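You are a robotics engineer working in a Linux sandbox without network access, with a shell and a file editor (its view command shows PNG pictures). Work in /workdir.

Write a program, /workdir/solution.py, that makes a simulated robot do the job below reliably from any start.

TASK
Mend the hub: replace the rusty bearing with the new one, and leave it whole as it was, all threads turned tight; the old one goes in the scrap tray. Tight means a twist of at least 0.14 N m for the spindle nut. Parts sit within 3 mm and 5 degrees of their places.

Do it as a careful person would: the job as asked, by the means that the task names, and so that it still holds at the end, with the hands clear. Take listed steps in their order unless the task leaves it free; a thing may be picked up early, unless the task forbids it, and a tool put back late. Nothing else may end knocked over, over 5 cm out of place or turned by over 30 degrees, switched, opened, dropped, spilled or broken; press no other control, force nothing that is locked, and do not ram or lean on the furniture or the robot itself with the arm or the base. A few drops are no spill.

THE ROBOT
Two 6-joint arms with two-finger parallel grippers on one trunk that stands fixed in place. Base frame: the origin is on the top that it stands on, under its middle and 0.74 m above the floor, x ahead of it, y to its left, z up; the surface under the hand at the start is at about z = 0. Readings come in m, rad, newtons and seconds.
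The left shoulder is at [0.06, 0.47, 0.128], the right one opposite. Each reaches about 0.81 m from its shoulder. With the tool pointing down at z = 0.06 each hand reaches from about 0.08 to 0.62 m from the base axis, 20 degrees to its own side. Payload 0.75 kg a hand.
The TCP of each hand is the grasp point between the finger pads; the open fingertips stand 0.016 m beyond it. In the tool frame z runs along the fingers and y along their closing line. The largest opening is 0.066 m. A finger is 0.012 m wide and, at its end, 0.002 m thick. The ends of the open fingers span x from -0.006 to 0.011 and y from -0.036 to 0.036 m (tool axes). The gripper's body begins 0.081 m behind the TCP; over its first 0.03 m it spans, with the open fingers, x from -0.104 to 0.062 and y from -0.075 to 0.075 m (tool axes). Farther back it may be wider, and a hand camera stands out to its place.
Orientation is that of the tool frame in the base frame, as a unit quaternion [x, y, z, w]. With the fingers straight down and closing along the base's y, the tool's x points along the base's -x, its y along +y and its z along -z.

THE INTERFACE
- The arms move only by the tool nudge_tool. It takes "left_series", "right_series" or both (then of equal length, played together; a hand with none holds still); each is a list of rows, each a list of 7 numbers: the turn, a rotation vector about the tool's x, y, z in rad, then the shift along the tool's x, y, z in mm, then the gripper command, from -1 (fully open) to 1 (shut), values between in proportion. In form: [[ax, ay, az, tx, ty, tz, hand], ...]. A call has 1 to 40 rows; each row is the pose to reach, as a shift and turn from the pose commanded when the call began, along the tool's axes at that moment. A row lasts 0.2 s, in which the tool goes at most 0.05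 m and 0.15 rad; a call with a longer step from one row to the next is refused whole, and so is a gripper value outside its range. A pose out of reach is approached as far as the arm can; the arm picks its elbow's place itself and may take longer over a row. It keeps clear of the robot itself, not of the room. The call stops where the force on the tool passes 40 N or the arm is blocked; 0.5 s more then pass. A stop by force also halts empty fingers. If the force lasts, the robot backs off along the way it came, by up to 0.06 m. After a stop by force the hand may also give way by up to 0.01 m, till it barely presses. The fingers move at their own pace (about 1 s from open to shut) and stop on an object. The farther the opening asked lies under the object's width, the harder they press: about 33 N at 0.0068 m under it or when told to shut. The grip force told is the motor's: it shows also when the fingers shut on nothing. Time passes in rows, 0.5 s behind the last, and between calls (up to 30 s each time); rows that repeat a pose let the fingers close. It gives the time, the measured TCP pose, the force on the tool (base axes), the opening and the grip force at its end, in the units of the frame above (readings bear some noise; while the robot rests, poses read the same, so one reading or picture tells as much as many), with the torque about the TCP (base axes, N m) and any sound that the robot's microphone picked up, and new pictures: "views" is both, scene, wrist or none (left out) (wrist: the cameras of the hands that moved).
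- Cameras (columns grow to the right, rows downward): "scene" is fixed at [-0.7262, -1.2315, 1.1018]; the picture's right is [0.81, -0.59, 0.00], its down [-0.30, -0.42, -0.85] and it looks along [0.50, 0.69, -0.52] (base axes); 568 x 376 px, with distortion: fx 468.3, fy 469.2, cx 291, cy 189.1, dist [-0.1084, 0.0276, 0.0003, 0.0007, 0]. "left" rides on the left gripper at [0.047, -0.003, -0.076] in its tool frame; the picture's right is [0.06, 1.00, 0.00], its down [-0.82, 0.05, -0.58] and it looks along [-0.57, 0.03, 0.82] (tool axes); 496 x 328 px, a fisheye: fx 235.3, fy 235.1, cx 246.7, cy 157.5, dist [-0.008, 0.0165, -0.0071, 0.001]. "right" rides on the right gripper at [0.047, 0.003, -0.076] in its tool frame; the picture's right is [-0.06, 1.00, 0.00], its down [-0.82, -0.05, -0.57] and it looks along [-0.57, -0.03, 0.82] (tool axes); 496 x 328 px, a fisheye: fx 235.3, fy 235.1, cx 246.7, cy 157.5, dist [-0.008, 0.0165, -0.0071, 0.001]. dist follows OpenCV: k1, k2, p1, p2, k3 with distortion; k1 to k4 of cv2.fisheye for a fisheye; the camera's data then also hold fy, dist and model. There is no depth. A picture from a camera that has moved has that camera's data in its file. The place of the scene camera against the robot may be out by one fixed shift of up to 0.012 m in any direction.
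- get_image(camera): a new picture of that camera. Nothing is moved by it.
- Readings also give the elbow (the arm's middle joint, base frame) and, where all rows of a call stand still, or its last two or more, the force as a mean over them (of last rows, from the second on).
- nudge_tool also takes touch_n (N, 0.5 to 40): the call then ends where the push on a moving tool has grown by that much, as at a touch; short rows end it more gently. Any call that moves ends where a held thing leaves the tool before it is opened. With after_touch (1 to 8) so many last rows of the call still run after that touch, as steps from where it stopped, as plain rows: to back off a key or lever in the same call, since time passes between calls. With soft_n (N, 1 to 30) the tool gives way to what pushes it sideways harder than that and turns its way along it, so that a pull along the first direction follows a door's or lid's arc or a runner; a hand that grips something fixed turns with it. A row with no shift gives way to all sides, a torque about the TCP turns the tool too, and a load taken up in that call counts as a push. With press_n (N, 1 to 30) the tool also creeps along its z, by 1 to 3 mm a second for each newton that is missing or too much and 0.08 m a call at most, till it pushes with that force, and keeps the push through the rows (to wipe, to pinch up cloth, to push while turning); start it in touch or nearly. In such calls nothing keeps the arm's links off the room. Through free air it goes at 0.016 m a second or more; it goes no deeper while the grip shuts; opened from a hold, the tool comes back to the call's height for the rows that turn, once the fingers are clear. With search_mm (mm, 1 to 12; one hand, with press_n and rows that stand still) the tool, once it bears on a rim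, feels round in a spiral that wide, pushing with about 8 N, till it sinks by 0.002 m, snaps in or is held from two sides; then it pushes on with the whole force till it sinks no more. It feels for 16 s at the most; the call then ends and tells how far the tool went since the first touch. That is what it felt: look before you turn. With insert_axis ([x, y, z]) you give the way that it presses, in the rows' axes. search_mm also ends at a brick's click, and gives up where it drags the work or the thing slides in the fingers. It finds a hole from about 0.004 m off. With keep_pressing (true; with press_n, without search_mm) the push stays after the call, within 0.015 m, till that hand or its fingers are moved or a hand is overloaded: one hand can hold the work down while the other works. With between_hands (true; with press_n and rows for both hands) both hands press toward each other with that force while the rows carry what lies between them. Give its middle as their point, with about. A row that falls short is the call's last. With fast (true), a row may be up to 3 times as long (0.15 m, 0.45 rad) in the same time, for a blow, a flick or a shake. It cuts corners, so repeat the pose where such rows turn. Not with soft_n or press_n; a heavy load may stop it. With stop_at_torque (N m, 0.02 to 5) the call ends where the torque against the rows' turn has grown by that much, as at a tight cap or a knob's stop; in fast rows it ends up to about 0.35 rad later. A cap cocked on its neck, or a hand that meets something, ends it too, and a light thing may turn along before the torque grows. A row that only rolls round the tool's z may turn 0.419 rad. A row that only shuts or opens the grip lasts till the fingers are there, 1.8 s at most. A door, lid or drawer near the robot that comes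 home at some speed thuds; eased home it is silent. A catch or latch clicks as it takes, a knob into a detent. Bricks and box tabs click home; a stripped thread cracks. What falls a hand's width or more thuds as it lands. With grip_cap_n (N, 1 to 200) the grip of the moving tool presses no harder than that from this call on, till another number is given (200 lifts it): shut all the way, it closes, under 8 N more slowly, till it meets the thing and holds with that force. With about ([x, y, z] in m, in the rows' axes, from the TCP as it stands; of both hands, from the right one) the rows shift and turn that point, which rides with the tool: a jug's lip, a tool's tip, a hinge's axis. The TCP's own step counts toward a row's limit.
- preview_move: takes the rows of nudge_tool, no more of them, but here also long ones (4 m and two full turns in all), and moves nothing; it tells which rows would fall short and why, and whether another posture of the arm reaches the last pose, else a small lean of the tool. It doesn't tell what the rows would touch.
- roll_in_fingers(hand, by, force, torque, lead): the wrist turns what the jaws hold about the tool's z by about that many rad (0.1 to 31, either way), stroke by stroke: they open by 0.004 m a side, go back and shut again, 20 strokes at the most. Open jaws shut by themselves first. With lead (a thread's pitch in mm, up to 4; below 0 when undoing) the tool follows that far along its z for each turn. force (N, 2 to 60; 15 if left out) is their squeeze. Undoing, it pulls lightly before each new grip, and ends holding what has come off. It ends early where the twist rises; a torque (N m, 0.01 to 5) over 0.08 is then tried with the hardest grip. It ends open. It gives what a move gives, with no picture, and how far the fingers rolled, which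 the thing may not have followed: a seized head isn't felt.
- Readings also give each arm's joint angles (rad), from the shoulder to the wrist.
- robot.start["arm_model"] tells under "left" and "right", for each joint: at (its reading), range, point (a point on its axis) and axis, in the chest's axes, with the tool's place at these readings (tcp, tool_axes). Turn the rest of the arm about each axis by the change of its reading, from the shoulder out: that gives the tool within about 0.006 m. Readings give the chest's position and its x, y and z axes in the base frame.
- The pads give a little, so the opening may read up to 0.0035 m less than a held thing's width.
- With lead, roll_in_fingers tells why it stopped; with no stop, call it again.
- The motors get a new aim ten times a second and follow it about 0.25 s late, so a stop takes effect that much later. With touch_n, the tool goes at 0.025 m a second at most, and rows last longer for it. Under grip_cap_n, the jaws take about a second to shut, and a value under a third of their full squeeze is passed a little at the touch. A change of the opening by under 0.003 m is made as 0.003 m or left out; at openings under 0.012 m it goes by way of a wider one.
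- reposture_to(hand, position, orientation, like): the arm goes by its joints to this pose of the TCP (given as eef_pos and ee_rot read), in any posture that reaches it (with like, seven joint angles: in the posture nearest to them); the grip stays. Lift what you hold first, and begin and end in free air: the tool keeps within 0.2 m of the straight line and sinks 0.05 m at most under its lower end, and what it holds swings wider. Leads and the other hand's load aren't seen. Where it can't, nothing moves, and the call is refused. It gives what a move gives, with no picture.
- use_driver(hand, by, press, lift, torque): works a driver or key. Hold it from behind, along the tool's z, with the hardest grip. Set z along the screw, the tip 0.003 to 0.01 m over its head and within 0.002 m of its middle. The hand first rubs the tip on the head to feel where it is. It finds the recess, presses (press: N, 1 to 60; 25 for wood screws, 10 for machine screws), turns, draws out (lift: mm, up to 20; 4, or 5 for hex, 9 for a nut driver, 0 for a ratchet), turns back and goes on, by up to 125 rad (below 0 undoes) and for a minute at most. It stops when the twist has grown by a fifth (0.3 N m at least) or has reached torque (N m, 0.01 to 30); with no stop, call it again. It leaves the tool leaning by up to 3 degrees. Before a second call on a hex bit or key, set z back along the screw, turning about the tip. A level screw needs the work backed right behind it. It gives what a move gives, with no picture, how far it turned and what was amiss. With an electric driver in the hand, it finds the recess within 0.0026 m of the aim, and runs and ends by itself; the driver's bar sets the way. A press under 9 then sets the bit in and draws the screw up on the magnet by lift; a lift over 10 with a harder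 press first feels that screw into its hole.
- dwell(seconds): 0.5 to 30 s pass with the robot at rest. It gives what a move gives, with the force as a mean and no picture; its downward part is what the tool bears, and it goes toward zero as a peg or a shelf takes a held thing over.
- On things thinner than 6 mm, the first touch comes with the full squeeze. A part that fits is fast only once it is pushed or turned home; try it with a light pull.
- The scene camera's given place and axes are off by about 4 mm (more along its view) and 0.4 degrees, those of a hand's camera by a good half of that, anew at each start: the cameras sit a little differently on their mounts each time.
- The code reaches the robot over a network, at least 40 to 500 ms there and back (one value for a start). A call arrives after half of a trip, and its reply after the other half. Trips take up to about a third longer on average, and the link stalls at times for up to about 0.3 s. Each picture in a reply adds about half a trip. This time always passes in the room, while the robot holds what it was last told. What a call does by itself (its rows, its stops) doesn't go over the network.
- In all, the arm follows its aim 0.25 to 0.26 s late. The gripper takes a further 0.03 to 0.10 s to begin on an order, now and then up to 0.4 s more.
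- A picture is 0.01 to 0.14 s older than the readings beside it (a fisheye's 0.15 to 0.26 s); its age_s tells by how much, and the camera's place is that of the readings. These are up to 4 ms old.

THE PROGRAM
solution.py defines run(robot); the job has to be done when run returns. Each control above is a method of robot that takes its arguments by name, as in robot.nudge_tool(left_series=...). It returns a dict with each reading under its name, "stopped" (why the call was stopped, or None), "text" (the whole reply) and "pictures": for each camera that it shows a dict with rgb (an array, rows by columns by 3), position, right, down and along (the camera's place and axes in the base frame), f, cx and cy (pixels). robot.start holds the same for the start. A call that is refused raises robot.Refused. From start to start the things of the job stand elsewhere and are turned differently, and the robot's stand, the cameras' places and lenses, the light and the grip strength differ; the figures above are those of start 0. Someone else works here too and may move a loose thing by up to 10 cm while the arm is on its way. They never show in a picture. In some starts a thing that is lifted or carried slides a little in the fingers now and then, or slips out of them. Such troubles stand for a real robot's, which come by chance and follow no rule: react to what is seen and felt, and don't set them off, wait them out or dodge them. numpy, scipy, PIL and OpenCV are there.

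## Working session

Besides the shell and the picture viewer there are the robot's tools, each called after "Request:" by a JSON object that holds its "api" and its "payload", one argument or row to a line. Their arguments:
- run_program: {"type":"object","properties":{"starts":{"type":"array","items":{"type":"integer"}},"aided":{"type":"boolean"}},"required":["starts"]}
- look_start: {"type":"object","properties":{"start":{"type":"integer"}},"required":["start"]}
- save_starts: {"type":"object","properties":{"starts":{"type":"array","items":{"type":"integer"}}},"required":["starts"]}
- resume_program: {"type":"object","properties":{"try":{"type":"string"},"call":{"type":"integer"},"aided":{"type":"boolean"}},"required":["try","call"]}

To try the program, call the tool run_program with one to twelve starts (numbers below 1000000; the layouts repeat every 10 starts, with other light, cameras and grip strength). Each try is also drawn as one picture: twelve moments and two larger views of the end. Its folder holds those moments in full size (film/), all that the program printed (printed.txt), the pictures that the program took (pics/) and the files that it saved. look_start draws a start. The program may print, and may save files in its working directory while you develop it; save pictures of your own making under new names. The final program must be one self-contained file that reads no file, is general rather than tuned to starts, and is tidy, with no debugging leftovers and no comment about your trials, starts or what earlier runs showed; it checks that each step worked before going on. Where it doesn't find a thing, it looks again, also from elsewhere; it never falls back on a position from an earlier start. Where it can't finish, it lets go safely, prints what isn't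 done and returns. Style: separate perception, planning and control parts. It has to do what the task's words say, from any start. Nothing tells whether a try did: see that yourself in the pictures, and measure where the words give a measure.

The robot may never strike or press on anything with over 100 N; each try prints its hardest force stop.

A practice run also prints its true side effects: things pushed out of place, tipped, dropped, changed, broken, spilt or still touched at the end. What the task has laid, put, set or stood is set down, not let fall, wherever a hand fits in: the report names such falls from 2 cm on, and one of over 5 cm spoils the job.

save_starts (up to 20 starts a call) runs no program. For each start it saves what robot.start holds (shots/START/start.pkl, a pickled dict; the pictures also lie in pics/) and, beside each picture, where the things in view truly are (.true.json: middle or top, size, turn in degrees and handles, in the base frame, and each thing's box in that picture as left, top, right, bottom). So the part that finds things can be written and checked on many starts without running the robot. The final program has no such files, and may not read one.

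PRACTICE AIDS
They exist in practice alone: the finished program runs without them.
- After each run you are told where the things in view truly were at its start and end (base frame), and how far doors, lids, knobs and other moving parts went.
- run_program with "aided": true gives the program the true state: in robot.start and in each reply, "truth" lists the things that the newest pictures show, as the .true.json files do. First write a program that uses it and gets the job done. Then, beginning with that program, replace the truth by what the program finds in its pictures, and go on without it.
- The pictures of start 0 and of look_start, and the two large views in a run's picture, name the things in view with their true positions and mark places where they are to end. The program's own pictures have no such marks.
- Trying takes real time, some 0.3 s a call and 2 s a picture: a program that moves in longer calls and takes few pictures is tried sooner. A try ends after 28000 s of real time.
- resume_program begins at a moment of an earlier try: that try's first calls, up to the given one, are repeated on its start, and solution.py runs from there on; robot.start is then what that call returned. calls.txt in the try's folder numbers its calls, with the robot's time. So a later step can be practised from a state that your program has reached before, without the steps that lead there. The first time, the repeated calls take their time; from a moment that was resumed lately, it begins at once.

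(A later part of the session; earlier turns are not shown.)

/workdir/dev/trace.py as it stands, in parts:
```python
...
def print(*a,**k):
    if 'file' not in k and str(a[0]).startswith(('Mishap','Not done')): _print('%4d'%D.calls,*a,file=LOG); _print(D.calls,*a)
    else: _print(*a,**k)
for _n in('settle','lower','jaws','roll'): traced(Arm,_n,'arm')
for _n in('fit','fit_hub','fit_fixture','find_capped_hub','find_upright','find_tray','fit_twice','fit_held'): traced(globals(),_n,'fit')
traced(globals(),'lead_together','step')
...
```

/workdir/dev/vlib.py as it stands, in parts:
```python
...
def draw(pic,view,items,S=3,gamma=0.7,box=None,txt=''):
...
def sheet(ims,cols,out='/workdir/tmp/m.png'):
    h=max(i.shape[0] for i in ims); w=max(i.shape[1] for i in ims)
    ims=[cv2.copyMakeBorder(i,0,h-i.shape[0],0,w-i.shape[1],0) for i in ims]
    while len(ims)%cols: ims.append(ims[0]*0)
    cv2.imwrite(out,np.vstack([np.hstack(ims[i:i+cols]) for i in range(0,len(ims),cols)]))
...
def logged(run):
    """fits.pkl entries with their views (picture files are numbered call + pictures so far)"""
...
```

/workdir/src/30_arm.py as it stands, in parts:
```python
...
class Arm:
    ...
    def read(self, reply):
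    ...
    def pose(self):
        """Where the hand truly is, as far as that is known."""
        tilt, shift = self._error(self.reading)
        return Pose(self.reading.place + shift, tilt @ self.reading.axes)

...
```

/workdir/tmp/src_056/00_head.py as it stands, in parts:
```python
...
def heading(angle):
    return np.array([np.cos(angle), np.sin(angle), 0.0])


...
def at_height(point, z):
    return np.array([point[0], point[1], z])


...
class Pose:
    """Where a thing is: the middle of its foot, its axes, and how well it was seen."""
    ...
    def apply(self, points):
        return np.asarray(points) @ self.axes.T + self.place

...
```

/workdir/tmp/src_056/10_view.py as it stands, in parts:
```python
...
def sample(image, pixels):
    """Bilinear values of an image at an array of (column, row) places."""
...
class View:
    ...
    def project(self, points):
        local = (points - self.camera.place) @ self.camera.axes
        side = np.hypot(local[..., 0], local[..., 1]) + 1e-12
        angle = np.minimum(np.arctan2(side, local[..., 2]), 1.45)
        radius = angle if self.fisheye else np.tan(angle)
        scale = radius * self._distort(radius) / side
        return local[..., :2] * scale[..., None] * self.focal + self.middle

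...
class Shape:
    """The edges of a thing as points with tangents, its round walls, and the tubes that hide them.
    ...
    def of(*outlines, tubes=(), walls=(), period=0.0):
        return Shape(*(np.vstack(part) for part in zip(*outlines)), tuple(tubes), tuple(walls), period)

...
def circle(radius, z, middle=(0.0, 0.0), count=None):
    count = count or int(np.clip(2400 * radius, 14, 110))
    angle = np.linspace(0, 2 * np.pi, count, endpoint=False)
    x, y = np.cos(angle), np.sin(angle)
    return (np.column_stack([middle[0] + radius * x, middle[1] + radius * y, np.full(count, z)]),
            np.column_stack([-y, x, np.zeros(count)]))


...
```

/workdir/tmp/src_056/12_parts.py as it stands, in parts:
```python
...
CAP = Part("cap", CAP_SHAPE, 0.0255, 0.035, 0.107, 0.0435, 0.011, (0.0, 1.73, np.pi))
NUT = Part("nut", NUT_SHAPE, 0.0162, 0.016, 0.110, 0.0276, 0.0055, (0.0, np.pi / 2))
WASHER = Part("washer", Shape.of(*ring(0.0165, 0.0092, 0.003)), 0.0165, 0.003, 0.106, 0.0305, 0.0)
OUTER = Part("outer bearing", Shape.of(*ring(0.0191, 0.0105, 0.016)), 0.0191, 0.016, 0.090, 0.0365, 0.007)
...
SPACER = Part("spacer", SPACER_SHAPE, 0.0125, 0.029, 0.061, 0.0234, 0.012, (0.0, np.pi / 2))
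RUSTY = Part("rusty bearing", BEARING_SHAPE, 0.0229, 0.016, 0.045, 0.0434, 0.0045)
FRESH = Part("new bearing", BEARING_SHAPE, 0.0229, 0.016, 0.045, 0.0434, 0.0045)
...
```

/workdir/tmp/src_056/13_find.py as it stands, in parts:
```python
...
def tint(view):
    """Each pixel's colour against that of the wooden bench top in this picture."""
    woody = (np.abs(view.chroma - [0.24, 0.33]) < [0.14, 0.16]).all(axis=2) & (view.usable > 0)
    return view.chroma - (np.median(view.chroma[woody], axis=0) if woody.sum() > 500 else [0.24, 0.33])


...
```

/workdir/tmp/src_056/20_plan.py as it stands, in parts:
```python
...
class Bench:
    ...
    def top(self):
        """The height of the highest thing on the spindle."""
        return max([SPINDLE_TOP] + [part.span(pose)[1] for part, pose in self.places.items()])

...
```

```bash
cd /workdir && awk '$1>=369 && $1<=378' runs/057_start7/trace.txt | cut -c1-200; grep -n "=== step" runs/057_start7/trace.txt | tail -10; n=$(grep -n "=== step 15" runs/057_start7/trace.txt | cut -d: -f1); m=$(grep -n "=== step 18" runs/057_start7/trace.txt | cut -d: -f1); sed -n "$((n+18)),${m}p" runs/057_start7/trace.txt | cut -c1-200 | awk '!/ \.\. .* r \[/'
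```

```text
 369    . jaws n1  l [140.   49.1  87.6] off[ 0.   0.8 -1. ] F[-3. 10.  1.] Tz-0.04 w0.0235
 369    > draw_up
 370       .. l [140.   48.4  90.3] off[ 0.  -0.7 -1.3] F[-2.  2. -8.] Tz0.04 w0.0235
 371       .. l [140.3  49.   93.4] off[ 0.3 -0.1 -2.2] F[-1. -3. -8.] Tz0.01 w0.0235
 372       .. l [140.4  48.9  96.7] off[ 0.4 -0.2 -2.9] F[-2.  1. -9.] Tz-0.01 w0.0235
 373       .. l [140.   49.  101.3] off[ 0.  -0.1 -2.3] F[ 1. -1. -8.] Tz-0.01 w0.0235
 374     !! stopped in row 7 (left hand): the force on the tool passed its limit at 49 N (the readings are from after the stop); the commanded pose is now the measured one
 374 Mishap: the left arm was stopped on its way: stopped in row 7 (left hand): the force on the tool passed its limit at 49 N (the readings are from after the stop); the commanded pose is now the mea
 374  > recover spacer
 375   > comes_free
 376      .. l [139.8  49.3 126.4] off[ 0.  0. -4.] F[ -1.   5. -21.] Tz0.03 w0.0175
 377   < comes_free False
 378   . jaws n1  l [139.9  49.3 126.3] off[ 0.1  0.  -0.1] F[ 2. -6.  3.] Tz-0.02 w0.0235
104:=== step 10 after call 333 sight the bare spindle
116:=== step 11 after call 358 take off the spacer
232:=== step 12 after call 532 scrap the rusty bearing
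270:=== step 13 after call 571 fit the new bearing
316:=== step 14 after call 614 fit the spacer
377:=== step 15 after call 665 put back the hub
444:=== step 16 after call 733 fit the outer bearing
451:=== step 17 after call 738 fit the washer
497:=== step 18 after call 775 fit the nut
616:=== step 19 after call 898 fit the cap
 690       .. r [ 105.5 -159.2   50.9] off[0.8 0.5 0.8] F[1. 2. 9.] Tz0.18 w0.0237
 691       .. r [ 105.7 -157.5   50.9] off[1.  2.2 3.8] F[ 1. -2. 17.] Tz0.21 w0.0237
 691     . lower n2 True r [ 105.7 -157.5   50.9] off[1.  2.2 3.8] F[ 1. -2. 17.] Tz0.21 w0.0237
 693     . jaws n1  l [181.4 -86.8  49.6] off[-0.6  0.4  0.6] F[-3.  6.  0.] Tz0.13 w0.0110
 694     . jaws n1  r [ 104.1 -156.7   51.1] off[-1.6  0.8  0.2] F[-2.  3.  3.] Tz0.22 w0.0110
 696    > gauge
 697     W four-stud hub [0.142, -0.122, 0.057] tilt 5 yaw -92.0 was [0.143, -0.122, 0.036] -95.0
 697     W small outer bearing [0.143, -0.12, 0.079] tilt 5 yaw -92.0 was [0.144, -0.121, 0.058] -95.0
 697     ~ fit_hub pic 697 P([ 141.7 -124.8   21.1] tilt 4.0 yaw 43 s0.41) our-stud hub d[-0.3 -2.8  0.1] t5 y-92.0
PAD left 43.7 44.3 0.4065731590390202
 698     ~ fit_hub pic 698 P([ 139.7 -123.6   22.1] tilt 5.4 yaw 46 s0.46) our-stud hub d[-2.3 -1.6  0.1] t5 y-93.0
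PAD right 44.3 45.7 0.4556690099479797
 698    < gauge True
 698    . lift n4  l [179.3 -85.6  68.1] off[ -4.9   2.1 -17. ] F[ -1.  -2. -14.] Tz-0.06 w0.0110 r [ 104.  -159.2   74.5] off[  1.9  -6.4 -10.9] F[  2.   2. -18.] Tz-0.09 w0.0110
 699    . carry n1  l [178.6  85.5 191.9] off[ -2.2   0.1 -14.6] F[  7. -15.  -6.] Tz-0.14 w0.0113 r [103.   16.2 190.8] off[  2.9  -2.5 -10.9] F[ -2. -14. -10.] Tz0.03 w0.0110
 700    . carry n1  l [176.9  85.9 185.6] off[ -0.3  -0.5 -10.5] F[  6. -14.  -5.] Tz-0.18 w0.0113 r [102.   15.4 184.5] off[ 1.9 -0.3 -9.3] F[ 2. 14. -2.] Tz0.18 w0.0110
 701    . carry n1  l [174.1  87.8 153.7] off[-1.2  0.7 -6.2] F[ 0. -3. -1.] Tz-0.10 w0.0110 r [103.4  12.3 150.8] off[ 2.4 -1.2 -9.3] F[ 1.  5. -0.] Tz0.16 w0.0110
 701    > gauge
 702     W four-stud hub [0.138, 0.051, 0.137] tilt 2 yaw -91.0 was [0.142, -0.122, 0.057] -92.0
 702     W small outer bearing [0.138, 0.051, 0.159] tilt 2 yaw -91.0 was [0.143, -0.12, 0.079] -92.0
 702     ~ fit_hub pic 702 P([136.9  52.7 101.9] tilt 2.8 yaw 43 s0.47) our-stud hub d[-1.1  1.7  0.9] t2 y-91.0
PAD left 45.0 44.4 0.4724482767682806
 703     ~ fit_hub pic 703 P([137.7  54.9 102.3] tilt 1.6 yaw 48 s0.42) our-stud hub d[-0.3  3.9  2.3] t3 y-90.0
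PAD right 44.7 45.7 0.4190429075491303
 703    < gauge True
 704    . carry n1  l [173.9  87.1 145.4] off[-2.5  1.  -5.3] F[-0. -0.  0.] Tz-0.21 w0.0110 r [103.8  11.1 143.2] off[  3.4  -3.  -11.9] F[ 0. -4. -2.] Tz0.09 w0.0110
 705    . carry n1  l [175.   87.3 136. ] off[-2.8  1.5 -3.8] F[-2. -1.  0.] Tz-0.23 w0.0110 r [104.1  12.  136.1] off[  4.8  -4.  -11.6] F[ 2.  2. -1.] Tz0.08 w0.0110
 706    . carry n1  l [175.4  86.9 129.1] off[-2.6  1.7 -4.2] F[-0. -1.  0.] Tz-0.27 w0.0110 r [103.5  12.8 130. ] off[  5.5  -4.2 -12.5] F[ 1.  1. -0.] Tz0.07 w0.0110
 706    > put_down 0.06939
 718    < put_down True
 720    . jaws n1  l [178.   82.9  90.4] off[ 0.1  0.2 -0.1] F[ 1. -0.  1.] Tz-0.08 w0.0239
 721    . jaws n1  r [100.4  14.4  91.4] off[-0.2 -0.3 -0.1] F[-2. -2. -0.] Tz-0.03 w0.0239
 723   > remember
 723    > survey
 727     W four-stud hub [0.139, 0.05, 0.076] tilt 0 yaw -96.0 was [0.138, 0.051, 0.137] -91.0
 727     W small outer bearing [0.14, 0.05, 0.098] tilt 0 yaw -96.0 was [0.138, 0.051, 0.159] -91.0
 733    < survey (   )
=== step 16 after call 733 fit the outer bearing
 733  > mount outer bearing
 733   > confirm left outer bearing
 733    > see_seat left outer bearing
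 737     . settle n1  l [140.2  46.9 161.6] off[ 0.2 -1.1  1.6] F[ 1. -0. -7.] Tz-0.01 w0.0660
 738     ~ fit pic 738 P([139.7  49.   87.8] tilt 0.3 yaw -0 s0.82) uter bearing d[-0.3 -1.  -2.2] t0 y-96.0
 738    < see_seat P([139.7  49.   87.8] tilt 0.3 yaw -0 s0.82)
=== step 17 after call 738 fit the washer
 738  > mount washer
 738   > fetch washer
 738    > take washer
 738     > reach_for washer
 738      > grasp left washer P([ 12.  159.1   0.4] tilt 0.0 yaw 115 s0.00) 0.051 ()
 738      < grasp (0.6323 0)
 742      . settle n1  l [ 15.1 159.6  66.6] off[ 1.  -0.9  2.2] F[-1. -2.  5.] Tz0.00 w0.0660
 743      ~ fit pic 743 P([ 12.6 159.    0.4] tilt 0.1 yaw 115 s0.90) indle washer d[-0.4 -1.  -0.1] t0 y21.0
 745      . settle n2  l [ 15.5 161.7  29.1] off[ 1.4  1.1 -0.2] F[-1. -1.  6.] Tz-0.02 w0.0511
 746      ~ fit pic 746 P([ 12.2 158.8   0.5] tilt 0.2 yaw 115 s0.87) indle washer d[-0.8 -1.2 -0. ] t0 y21.0
 747      . settle n1  l [ 14.8 160.4  23.6] off[ 0.6  0.1 -0.9] F[-1. -2.  5.] Tz-0.06 w0.0511
 748        .. l [ 14.9 159.9  21.7] off[ 0.7 -0.4  0.2] F[-0. -0.  6.] Tz0.00 w0.0511
 749        .. l [ 14.7 159.7  19.3] off[ 0.5 -0.6  0.8] F[-0. -1.  5.] Tz-0.03 w0.0511
 750        .. l [ 14.6 159.6  17.1] off[ 0.4 -0.7  1.6] F[-0. -1. 15.] Tz0.05 w0.0506
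 750      . lower n3 True l [ 14.6 159.6  17.1] off[ 0.4 -0.7  1.6] F[-0. -1. 15.] Tz0.05 w0.0506
 751     < reach_for P([ 12.2 158.8   1.2] tilt 0.0 yaw 0 s0.00)
 752     . jaws n1  l [ 14.4 159.5  17.4] off[-0.2 -0.1  0.3] F[1. 1. 0.] Tz0.04 w0.0315
 752     > draw_up
 753      > gauge
 754       W spindle washer [0.013, 0.159, 0.02] tilt 0 yaw 22.0 was [0.013, 0.16, 0.002] 21.0
 754       ~ fit_held pic 754 P([ 11.4 158.2  19.5] tilt 0.5 yaw -0 s0.80) indle washer d[-1.6 -0.8  1. ] t0 y22.0
 754   < fetch left
 754   > slide_on
 754    > hook_on
 758     . settle n1  l [139.9  52.7 153.4] off[ 0.6 -0.5  2. ] F[-0. -2.  6.] Tz-0.01 w0.0315
 758     > gauge
 759      W spindle washer [0.14, 0.051, 0.137] tilt 12 yaw -94.0 was [0.013, 0.159, 0.02] 22.0
 759      ~ fit_held pic 759 P([139.7  52.4 137.2] tilt 12.1 yaw -116 s0.64) indle washer d[-0.3  1.4  1.7] t12 y-94.0
 764     . settle n5  l [138.   51.8 146.6] off[-1.2 -1.3 -0.6] F[ 0. -2.  5.] Tz0.00 w0.0315
 765       .. l [139.6  50.7 138.5] off[ 0.2 -1.7 -0.8] F[-0. -1.  6.] Tz0.03 w0.0315
 766       .. l [140.   49.9 132.9] off[-0.1  1.4 -2.4] F[-4. 18.  2.] Tz-0.02 w0.0315
 767       .. l [139.8  50.1 129.6] off[ 0.1 -0.3 -1.7] F[ 3. -8. -0.] Tz-0.05 w0.0315
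 767    > slide_down 0.106
 768       .. l [139.6  50.  126.3] off[-0.1 -0.4 -2. ] F[-1.  4.  4.] Tz0.00 w0.0315
 769       .. l [140.1  50.  124.5] off[ 0.4 -0.4 -0.8] F[ 0.  3. 10.] Tz-0.01 w0.0315
 770       .. l [140.1  50.  124.4] off[ 0.4 -0.4  2.1] F[ 1.  1. 16.] Tz0.00 w0.0315
 770     . lower n3 True l [140.1  50.  124.4] off[ 0.4 -0.4  2.1] F[ 1.  1. 16.] Tz0.00 w0.0315
 770    > let_go 0.005
 772     . jaws n1  l [138.2  49.4 124.6] off[-1.9 -0.6  0.2] F[ 1. -4.  4.] Tz0.01 w0.0354
 773   > confirm left washer
 773    > see_seat left washer
 774     . settle n1  l [141.   48.6 161.4] off[1.  0.6 1.4] F[-4. 14. -5.] Tz-0.03 w0.0655
 775     W spindle washer [0.14, 0.05, 0.108] tilt 0 yaw -95.0 was [0.14, 0.051, 0.137] -94.0
 775     ~ fit pic 775 P([139.1  50.5 105.7] tilt 0.2 yaw 0 s0.63) uter bearing d[-0.9  0.5 15.7] t0 y-96.0 | indle washer d[-0.9  0.5 -0.8] t0 y-95.0
 775    < see_seat P([139.1  50.5 105.7] tilt 0.2 yaw 0 s0.63)
=== step 18 after call 775 fit the nut
```

```bash
cd /workdir && cat dev/vlib.py; sed -n 1,40p tmp/v4.py; ls runs/057_start7/pics | head -5
```

```text
import sys,json,glob,pickle,os
for f in sorted(glob.glob('/workdir/src/[012]*.py')): exec(open(f).read())
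np.set_printoptions(precision=4, suppress=True, linewidth=200)
def loadpic(f):
    d=json.load(open(f[:-4]+'.json')); d['rgb']=cv2.imread(f)[:,:,::-1].copy(); return d
def draw(pic,view,items,S=3,gamma=0.7,box=None,txt=''):
    im=(255*(pic['rgb'][:,:,::-1]/255.)**gamma).astype(np.uint8).copy()
    im[view.usable<0.5]=im[view.usable<0.5]*0.7+np.array([50,0,0])
    im=cv2.resize(im,None,fx=S,fy=S,interpolation=cv2.INTER_CUBIC); allp=[]
    for shape,pose in items:
        _,px,n=outline_in(view,shape,pose); off,w=nearest_edges(view,px,n,2.); allp.append(px)
        for u,o,ww in zip(px,off,w):
            if np.abs(u).max()<3000: cv2.circle(im,tuple(int(round((v+.5)*S-.5)) for v in u),1,(0,255,0) if ww>0.3 and abs(o)<0.9 else (0,0,255),-1 if S>2 else 0)
    if box is not None:
        c=(np.vstack(allp).min(0)+np.vstack(allp).max(0))/2; h,w_=pic['rgb'].shape[:2]
        x=int(np.clip(c[0]-box/2,0,w_-box)); y=int(np.clip(c[1]-box/2,0,h-box)); im=im[int(y*S):int(y*S)+int(box*S),int(x*S):int(x*S)+int(box*S)].copy()
    cv2.putText(im,txt,(3,14),0,0.45,(0,255,255),1)
    return im
def sheet(ims,cols,out='/workdir/tmp/m.png'):
    h=max(i.shape[0] for i in ims); w=max(i.shape[1] for i in ims)
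    ims=[cv2.copyMakeBorder(i,0,h-i.shape[0],0,w-i.shape[1],0) for i in ims]
    while len(ims)%cols: ims.append(ims[0]*0)
    cv2.imwrite(out,np.vstack([np.hstack(ims[i:i+cols]) for i in range(0,len(ims),cols)]))
def shapefit(make,theta,obs,spread,iters=6,fixed=(),sig=0.003):
    """obs: list of [view,pose]; fits shared shape parameters and the poses."""
    from scipy.optimize import least_squares
    names=[k for k in theta if k not in fixed]; th0=dict(theta); priors=[p for v,p in obs]
    for it in range(iters):
        sh=make(**theta); data=[]
        for v,p in obs:
            seen=sh.visible((v.camera.place-p.place)@p.axes); _,px,n=outline_in(v,sh,p); off,w=nearest_edges(v,px,n,3. if it<2 else 2. if it<4 else 1.5)
            data.append((seen,px+off[:,None]*n,n,np.sqrt(w)))
        def res(x):
            s=make(**{**theta,**{k:theta[k]+x[i]*1e-3 for i,k in enumerate(names)}}); out=[[(theta[k]+x[i]*1e-3-th0[k])/sig for i,k in enumerate(names)]]
            for j,((v,p),(seen,tg,n,w)) in enumerate(zip(obs,data)):
                d=x[len(names)+6*j:][:6]*[1e-3,1e-3,1e-3,1e-2,1e-2,1e-2]; q=Pose(p.place+d[:3],turn(d[3:])@p.axes)
                out+=[w*((v.project(q.apply(s.points[seen]))-tg)*n).sum(1), np.r_[q.place-priors[j].place,turn_vector(q.axes@priors[j].axes.T)]/spread*0.5]
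            return np.concatenate(out)
        x=least_squares(res,np.zeros(len(names)+6*len(obs)),loss='soft_l1',f_scale=0.5,max_nfev=8,diff_step=None).x
        theta={**theta,**{k:theta[k]+x[i]*1e-3 for i,k in enumerate(names)}}
        for j,o in enumerate(obs):
            d=x[len(names)+6*j:][:6]*[1e-3,1e-3,1e-3,1e-2,1e-2,1e-2]; o[1]=Pose(o[1].place+d[:3],turn(d[3:])@o[1].axes)
    print({k:round(v,4) for k,v in theta.items()})
    return theta
_M={}
def toolpose(r,side): return Pose(np.array(r[side+'_eef_pos']),Rotation.from_quat(r[side+'_ee_rot']).as_matrix())
def mount0(side,start=0):
    if (side,start) not in _M:
        S=pickle.load(open(f'/workdir/shots/{start}/start.pkl','rb')); t=toolpose(S,side); c=View(S['pictures'][side]).camera
        nom=Pose(t.axes.T@(c.place-t.place),t.axes.T@c.axes); _M[side,start]=(nom,calibrate_mount(S['pictures'][side],nom,0.066))
    return _M[side,start]
def oldlog(run):
    """views of the first dev harness (start 0)"""
    out=[]
    for tag,r in pickle.load(open(f'/workdir/runs/{run}/log.pkl','rb')):
        for side,pic in r['pictures'].items():
            if side=='scene' : continue
            nom,m=mount0(side); c=View(pic).camera; Rt=c.axes@nom.axes.T; t=Pose(c.place-Rt@nom.place,Rt)
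            v=View(pic,Pose(t.apply(m.place),t.axes@m.axes)); w=r.get(side+'_gripper_width',0.066)
            for o in finger_outlines(w): v.hide(t.apply(o))
            v.tool=t; v.pic=pic; v.side=side; v.truth={x['name']:x for x in r.get('truth') or [] if 'centre' in x}; out.append(v)
            if len(r['pictures'])>1: break
    return out
def survey_views(run):
    out=[]
    for o in pickle.load(open(f'/workdir/runs/{run}/views.pkl','rb')):
        t=Pose(**o['pose']); v=View(o['pic'],t.carry(Pose(**o['mount'])))
        for ol in finger_outlines(o['w']): v.hide(t.apply(ol))
        v.tool=t; v.pic=o['pic']; v.side=o['side']; v.tag=o['tag']; v.truth={x['name']:x for x in o['truth'] or [] if 'centre' in x}; out.append(v)
    return out
def logged(run):
    """fits.pkl entries with their views (picture files are numbered call + pictures so far)"""
    files=sorted((f for f in glob.glob(run+'/pics/*.png') if not os.path.basename(f).startswith('000')),key=lambda f:int(os.path.basename(f).split('_')[0]))
    nums=[int(os.path.basename(f).split('_')[0]) for f in files]
    calls=[int(l.split()[0]) for l in open(run+'/calls.txt') if 'get_image' in l][-len(files):]
    at=dict(zip(calls,files))
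    for e in pickle.load(open(run+'/fits.pkl','rb')):
        if e['pic'] not in at: continue
        pic=loadpic(at[e['pic']]); v=View(pic,Pose(**e['camera'])); v.usable=np.unpackbits(e['usable'])[:v.usable.size].reshape(v.usable.shape).astype(np.float32); v.pic=pic
        yield e,v
exec(open('dev/vlib.py').read())
import collections
R=collections.defaultdict(list)
order=[FRESH,SPACER,OUTER,WASHER,NUT,CAP]
for run in sorted(glob.glob('runs/05[2-9]_start*')):
    for e,v in logged(run):
        if e['name']!='fit' or tuple(e['args'][2:4])!=(0.003,0.006): continue
        g=Pose(**e['args'][1]); top=[p for p in order if abs(p.seat-g.place[2])<1e-4][0]
        for part in order[order.index(top):order.index(top)+2]:
            s=Pose(at_height(g.place,part.seat))
            p=fit(v,with_tubes(part.shape,SPINDLE_TUBES,part.seat),s,0.003,0.006,0.03)
            R[order.index(top),top.name,part.name].append([p.score,*(1000*(p.place-s.place)),np.degrees(p.tilt)])
for k,r in sorted(R.items()):
    r=np.array(r); print(k[1:],len(r),'score',np.percentile(r[:,0],[0,10,50,90,100]).round(2),'mean',r[:,1:].mean(0).round(1),'sd',r[:,1:].std(0).round(1),'max',np.abs(r[:,1:]).max(0).round(1))
1004_left.json
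1004_left.png
248_right.json
248_right.png
254_left.json
```

```bash
cd /workdir && cat > tmp/v7.py <<'EOF'
exec(open('dev/vlib.py').read())
import collections
R=collections.defaultdict(list)
parts=[CAP,NUT,WASHER,OUTER,SPACER,FRESH]
def colour(v,part,pose):
    px=v.project(pose.apply(circle(0.8*part.radius,part.height/2,count=24)[0]))
    ok=sample(v.usable,px)>0.99
    if ok.sum()<4: return None
    return np.r_[np.median(sample(v.chroma,px)[ok],axis=0),np.median(sample(tint(v),px)[ok],axis=0),np.log(np.median(sample(v.bright,px)[ok])/np.median(v.bright[v.usable>0]))]
for run in sorted(glob.glob('runs/05[2-9]_start*')):
    if not os.path.exists(run+'/fits.pkl'): continue
    for e,v in logged(run):
        p=Pose(**e['pose'])
        if e['name']=='fit_held': part=[q for q in parts+[RUSTY] if q.name==e['args'][0]][0]; kind='held'
        elif e['name']=='fit':
            c=[q for q in parts if len(q.shape.points)==len(e['args'][0]['points']) and np.allclose(q.shape.points,e['args'][0]['points'])]
            if not c: continue
            part=c[0]; kind='seat' if p.place[2]>0.03 else 'bench'
        else: continue
        if p.score<0.42: continue
        c=colour(v,part,p)
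        if c is not None: R[part.name,kind].append(c)
for k,r in sorted(R.items()):
    r=np.array(r); print(k,len(r),'med',np.median(r,0).round(2),'lo',r.min(0).round(2),'hi',r.max(0).round(2))
EOF
python3 tmp/v7.py
```

```text
('cap', 'bench') 6 med [ 1.09  0.15  0.83 -0.14 -0.17] lo [ 0.9   0.12  0.7  -0.15 -0.18] hi [ 1.13  0.22  0.88 -0.13 -0.11]
('cap', 'held') 18 med [ 0.84  0.12  0.61 -0.18 -0.45] lo [ 0.77  0.07  0.56 -0.21 -0.52] hi [ 1.11  0.2   0.84 -0.15 -0.02]
('cap', 'seat') 5 med [ 0.83  0.11  0.61 -0.18 -0.29] lo [ 0.78  0.09  0.59 -0.19 -0.44] hi [ 0.94  0.19  0.67 -0.18 -0.24]
('new bearing', 'bench') 31 med [ 0.13  0.15 -0.12 -0.18 -0.25] lo [ 0.08  0.12 -0.15 -0.22 -0.4 ] hi [0.49 0.38 0.21 0.01 0.12]
('new bearing', 'held') 16 med [ 0.14  0.14 -0.11 -0.18 -0.26] lo [ 0.1   0.11 -0.14 -0.21 -0.56] hi [ 0.22  0.2  -0.05 -0.11 -0.15]
('new bearing', 'seat') 9 med [ 0.19  0.14 -0.06 -0.15 -0.27] lo [ 0.13  0.12 -0.11 -0.17 -0.67] hi [ 0.42  0.21  0.2  -0.08 -0.19]
('nut', 'bench') 6 med [ 0.15  0.55 -0.05  0.23 -0.16] lo [ 0.12  0.45 -0.07  0.16 -0.54] hi [ 0.25  0.59 -0.04  0.26 -0.03]
('nut', 'held') 10 med [ 0.2   0.4  -0.02  0.12 -0.59] lo [ 0.16  0.36 -0.04  0.08 -0.64] hi [ 0.24  0.49  0.05  0.19 -0.49]
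('nut', 'seat') 19 med [ 0.16  0.47 -0.06  0.18 -0.24] lo [ 0.11  0.36 -0.08  0.08 -0.63] hi [ 0.24  0.56 -0.02  0.27  0.02]
('outer bearing', 'held') 1 med [ 0.24  0.22 -0.04 -0.14 -0.46] lo [ 0.24  0.22 -0.04 -0.14 -0.46] hi [ 0.24  0.22 -0.04 -0.14 -0.46]
('outer bearing', 'seat') 45 med [ 0.09  0.08 -0.12 -0.21 -0.48] lo [ 0.01  0.04 -0.19 -0.25 -0.89] hi [ 0.26  0.26 -0.02 -0.09  0.53]
('rusty bearing', 'held') 5 med [ 0.4   0.18  0.18 -0.13 -0.7 ] lo [ 0.37  0.15  0.16 -0.14 -0.77] hi [ 0.47  0.25  0.19 -0.11 -0.62]
('spacer', 'bench') 19 med [ 0.17 -0.02 -0.07 -0.3  -0.84] lo [ 0.05 -0.09 -0.17 -0.37 -0.97] hi [ 0.25  0.1   0.   -0.24 -0.53]
('spacer', 'held') 18 med [ 0.23  0.05 -0.01 -0.25 -0.87] lo [ 0.12 -0.   -0.07 -0.29 -0.94] hi [ 0.32  0.13  0.04 -0.16 -0.61]
('spacer', 'seat') 11 med [ 0.13  0.03 -0.13 -0.29 -0.48] lo [ 0.04 -0.04 -0.18 -0.32 -0.91] hi [ 0.29  0.1   0.05 -0.23 -0.39]
('washer', 'bench') 8 med [ 0.2   0.07 -0.06 -0.21 -0.78] lo [ 0.1   0.05 -0.09 -0.23 -0.88] hi [ 0.26  0.14 -0.01 -0.19 -0.52]
('washer', 'held') 18 med [ 0.22  0.06 -0.02 -0.24 -0.88] lo [ 0.11  0.03 -0.08 -0.26 -1.01] hi [ 0.29  0.12  0.03 -0.21 -0.62]
('washer', 'seat') 7 med [ 0.18  0.08 -0.09 -0.22 -0.59] lo [ 0.11  0.04 -0.09 -0.25 -0.91] hi [ 0.27  0.15 -0.   -0.21 -0.54]
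```

```bash
cd /workdir && cat > tmp/v8.py <<'EOF'
exec(open('dev/vlib.py').read())
import collections
exec(open('tmp/v7.py').read().split('parts=')[1].split('\n',1)[1].split('for run')[0])
R=collections.defaultdict(list); ims=[]
order=[FRESH,SPACER,OUTER,WASHER,NUT,CAP]
for run in sorted(glob.glob('runs/05[2-9]_start*')):
    if not os.path.exists(run+'/fits.pkl'): continue
    for e,v in logged(run):
        if e['name']=='fit_fixture':
            p=Pose(**e['pose'])
            for k in range(4):
                q=Pose(p.apply(0.0809*heading(np.pi/4+k*np.pi/2))); c=colour(v,replace(SPACER,height=0.02),q)
                if c is not None: R['bolt'].append(c)
                q=Pose(p.apply(0.05*heading(k*np.pi/2))); c=colour(v,replace(SPACER,height=0.014),q)
                if c is not None: R['plate'].append(c)
        if e['name']!='fit' or tuple(e['args'][2:4])!=(0.003,0.006): continue
        g=Pose(**e['args'][1]); top=[p for p in order if abs(p.seat-g.place[2])<1e-4][0]
        for part in order[order.index(top):order.index(top)+2]:
            c=colour(v,part,Pose(at_height(g.place,part.seat))); R[str((top.name,part.name))].append(c)
        if top in (FRESH,SPACER) and len(ims)<8: ims.append(draw(v.pic,v,[(Shape.of(circle(.001,0.08)),Pose(at_height(g.place,0)))],S=2,box=130,txt=top.name,gamma=1))
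for k,r in sorted(R.items()):
    r=np.array(r); print(k,len(r),'med',np.median(r,0).round(2),'lo',r.min(0).round(2),'hi',r.max(0).round(2))
sheet(ims,4)
EOF
python3 tmp/v8.py
```

```text
Traceback (most recent call last):
  File "/workdir/tmp/v8.py", line 17, in <module>
    g=Pose(**e['args'][1]); top=[p for p in order if abs(p.seat-g.place[2])<1e-4][0]
                                ~~~~~~~~~~~~~~~~~~~~~~~~~~~~~~~~~~~~~~~~~~~~~~~~~^^^
IndexError: list index out of range
```

View /workdir/tmp/m.png

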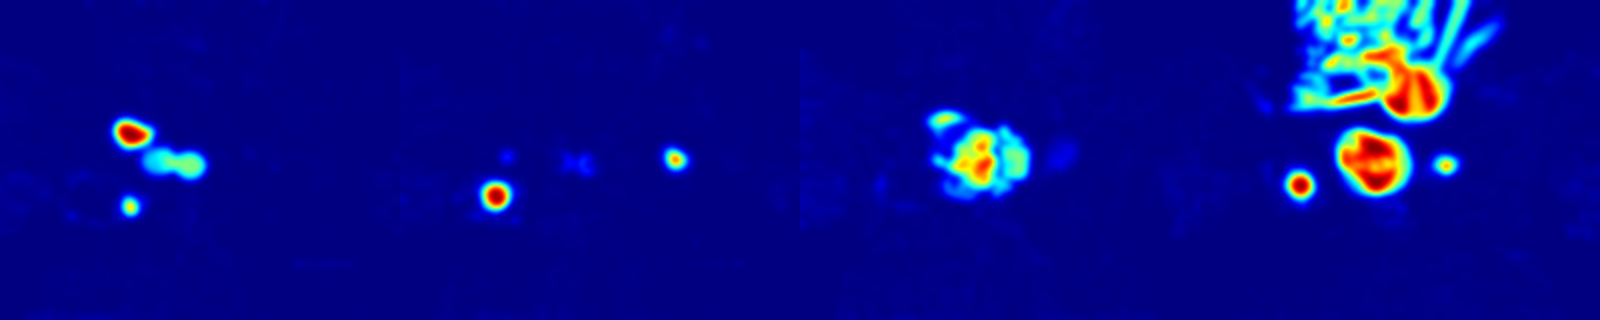

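```bash
cd /workdir && sed -i "s/top=\[p for p in order if abs(p.seat-g.place\[2\])<1e-4\]\[0\]/top=([p for p in order if abs(p.seat-g.place[2])<1e-4]+[None])[0]\n        if top is None: continue/" tmp/v8.py && python3 tmp/v8.py
```

```text
('cap', 'cap') 3 med [ 0.82  0.12  0.61 -0.18 -0.27] lo [ 0.8   0.1   0.61 -0.18 -0.28] hi [ 0.91  0.19  0.64 -0.18 -0.22]
('new bearing', 'new bearing') 7 med [ 0.19  0.15 -0.04 -0.15 -0.25] lo [ 0.18  0.14 -0.06 -0.15 -0.31] hi [ 0.42  0.21  0.2  -0.09 -0.22]
('new bearing', 'spacer') 7 med [ 0.22  0.13 -0.04 -0.16 -0.43] lo [ 0.2   0.12 -0.06 -0.17 -0.51] hi [ 0.26  0.18  0.02 -0.16 -0.39]
('nut', 'cap') 3 med [ 0.05  0.04 -0.16 -0.26 -0.39] lo [ 0.03  0.02 -0.16 -0.26 -0.46] hi [ 0.14  0.11 -0.13 -0.26 -0.34]
('nut', 'nut') 3 med [ 0.14  0.47 -0.06  0.19 -0.26] lo [ 0.14  0.46 -0.06  0.16 -0.3 ] hi [ 0.23  0.55 -0.04  0.2  -0.22]
('outer bearing', 'outer bearing') 10 med [ 0.1   0.09 -0.13 -0.22  0.04] lo [ 0.03  0.04 -0.17 -0.26 -0.93] hi [ 0.39  0.14  0.14 -0.16  0.23]
('outer bearing', 'washer') 10 med [ 0.11  0.1  -0.12 -0.21  0.09] lo [ 0.03  0.05 -0.18 -0.23 -0.91] hi [ 0.26  0.15  0.01 -0.19  0.25]
('spacer', 'outer bearing') 8 med [ 0.24  0.11  0.02 -0.19  0.06] lo [ 0.18  0.08 -0.02 -0.2  -0.  ] hi [ 0.43  0.22  0.15 -0.14  0.08]
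('spacer', 'spacer') 8 med [ 0.1  -0.01 -0.14 -0.31 -0.46] lo [ 0.03 -0.04 -0.17 -0.34 -0.54] hi [ 0.21  0.14 -0.07 -0.22 -0.45]
('washer', 'nut') 6 med [ 0.13  0.09 -0.08 -0.23 -0.62] lo [ 0.09  0.05 -0.15 -0.23 -0.68] hi [ 0.2   0.14 -0.08 -0.22 -0.18]
('washer', 'washer') 6 med [ 0.13  0.1  -0.09 -0.22 -0.57] lo [ 0.07  0.06 -0.17 -0.22 -0.6 ] hi [ 0.2   0.15 -0.08 -0.21  0.23]
bolt 92 med [ 0.57  0.38  0.33  0.08 -0.  ] lo [ 0.35  0.2   0.15 -0.08 -0.25] hi [0.66 0.53 0.38 0.18 0.19]
plate 112 med [0.55 0.37 0.31 0.07 0.07] lo [ 0.03  0.09 -0.18 -0.2  -0.08] hi [0.63 0.54 0.36 0.19 0.41]
```

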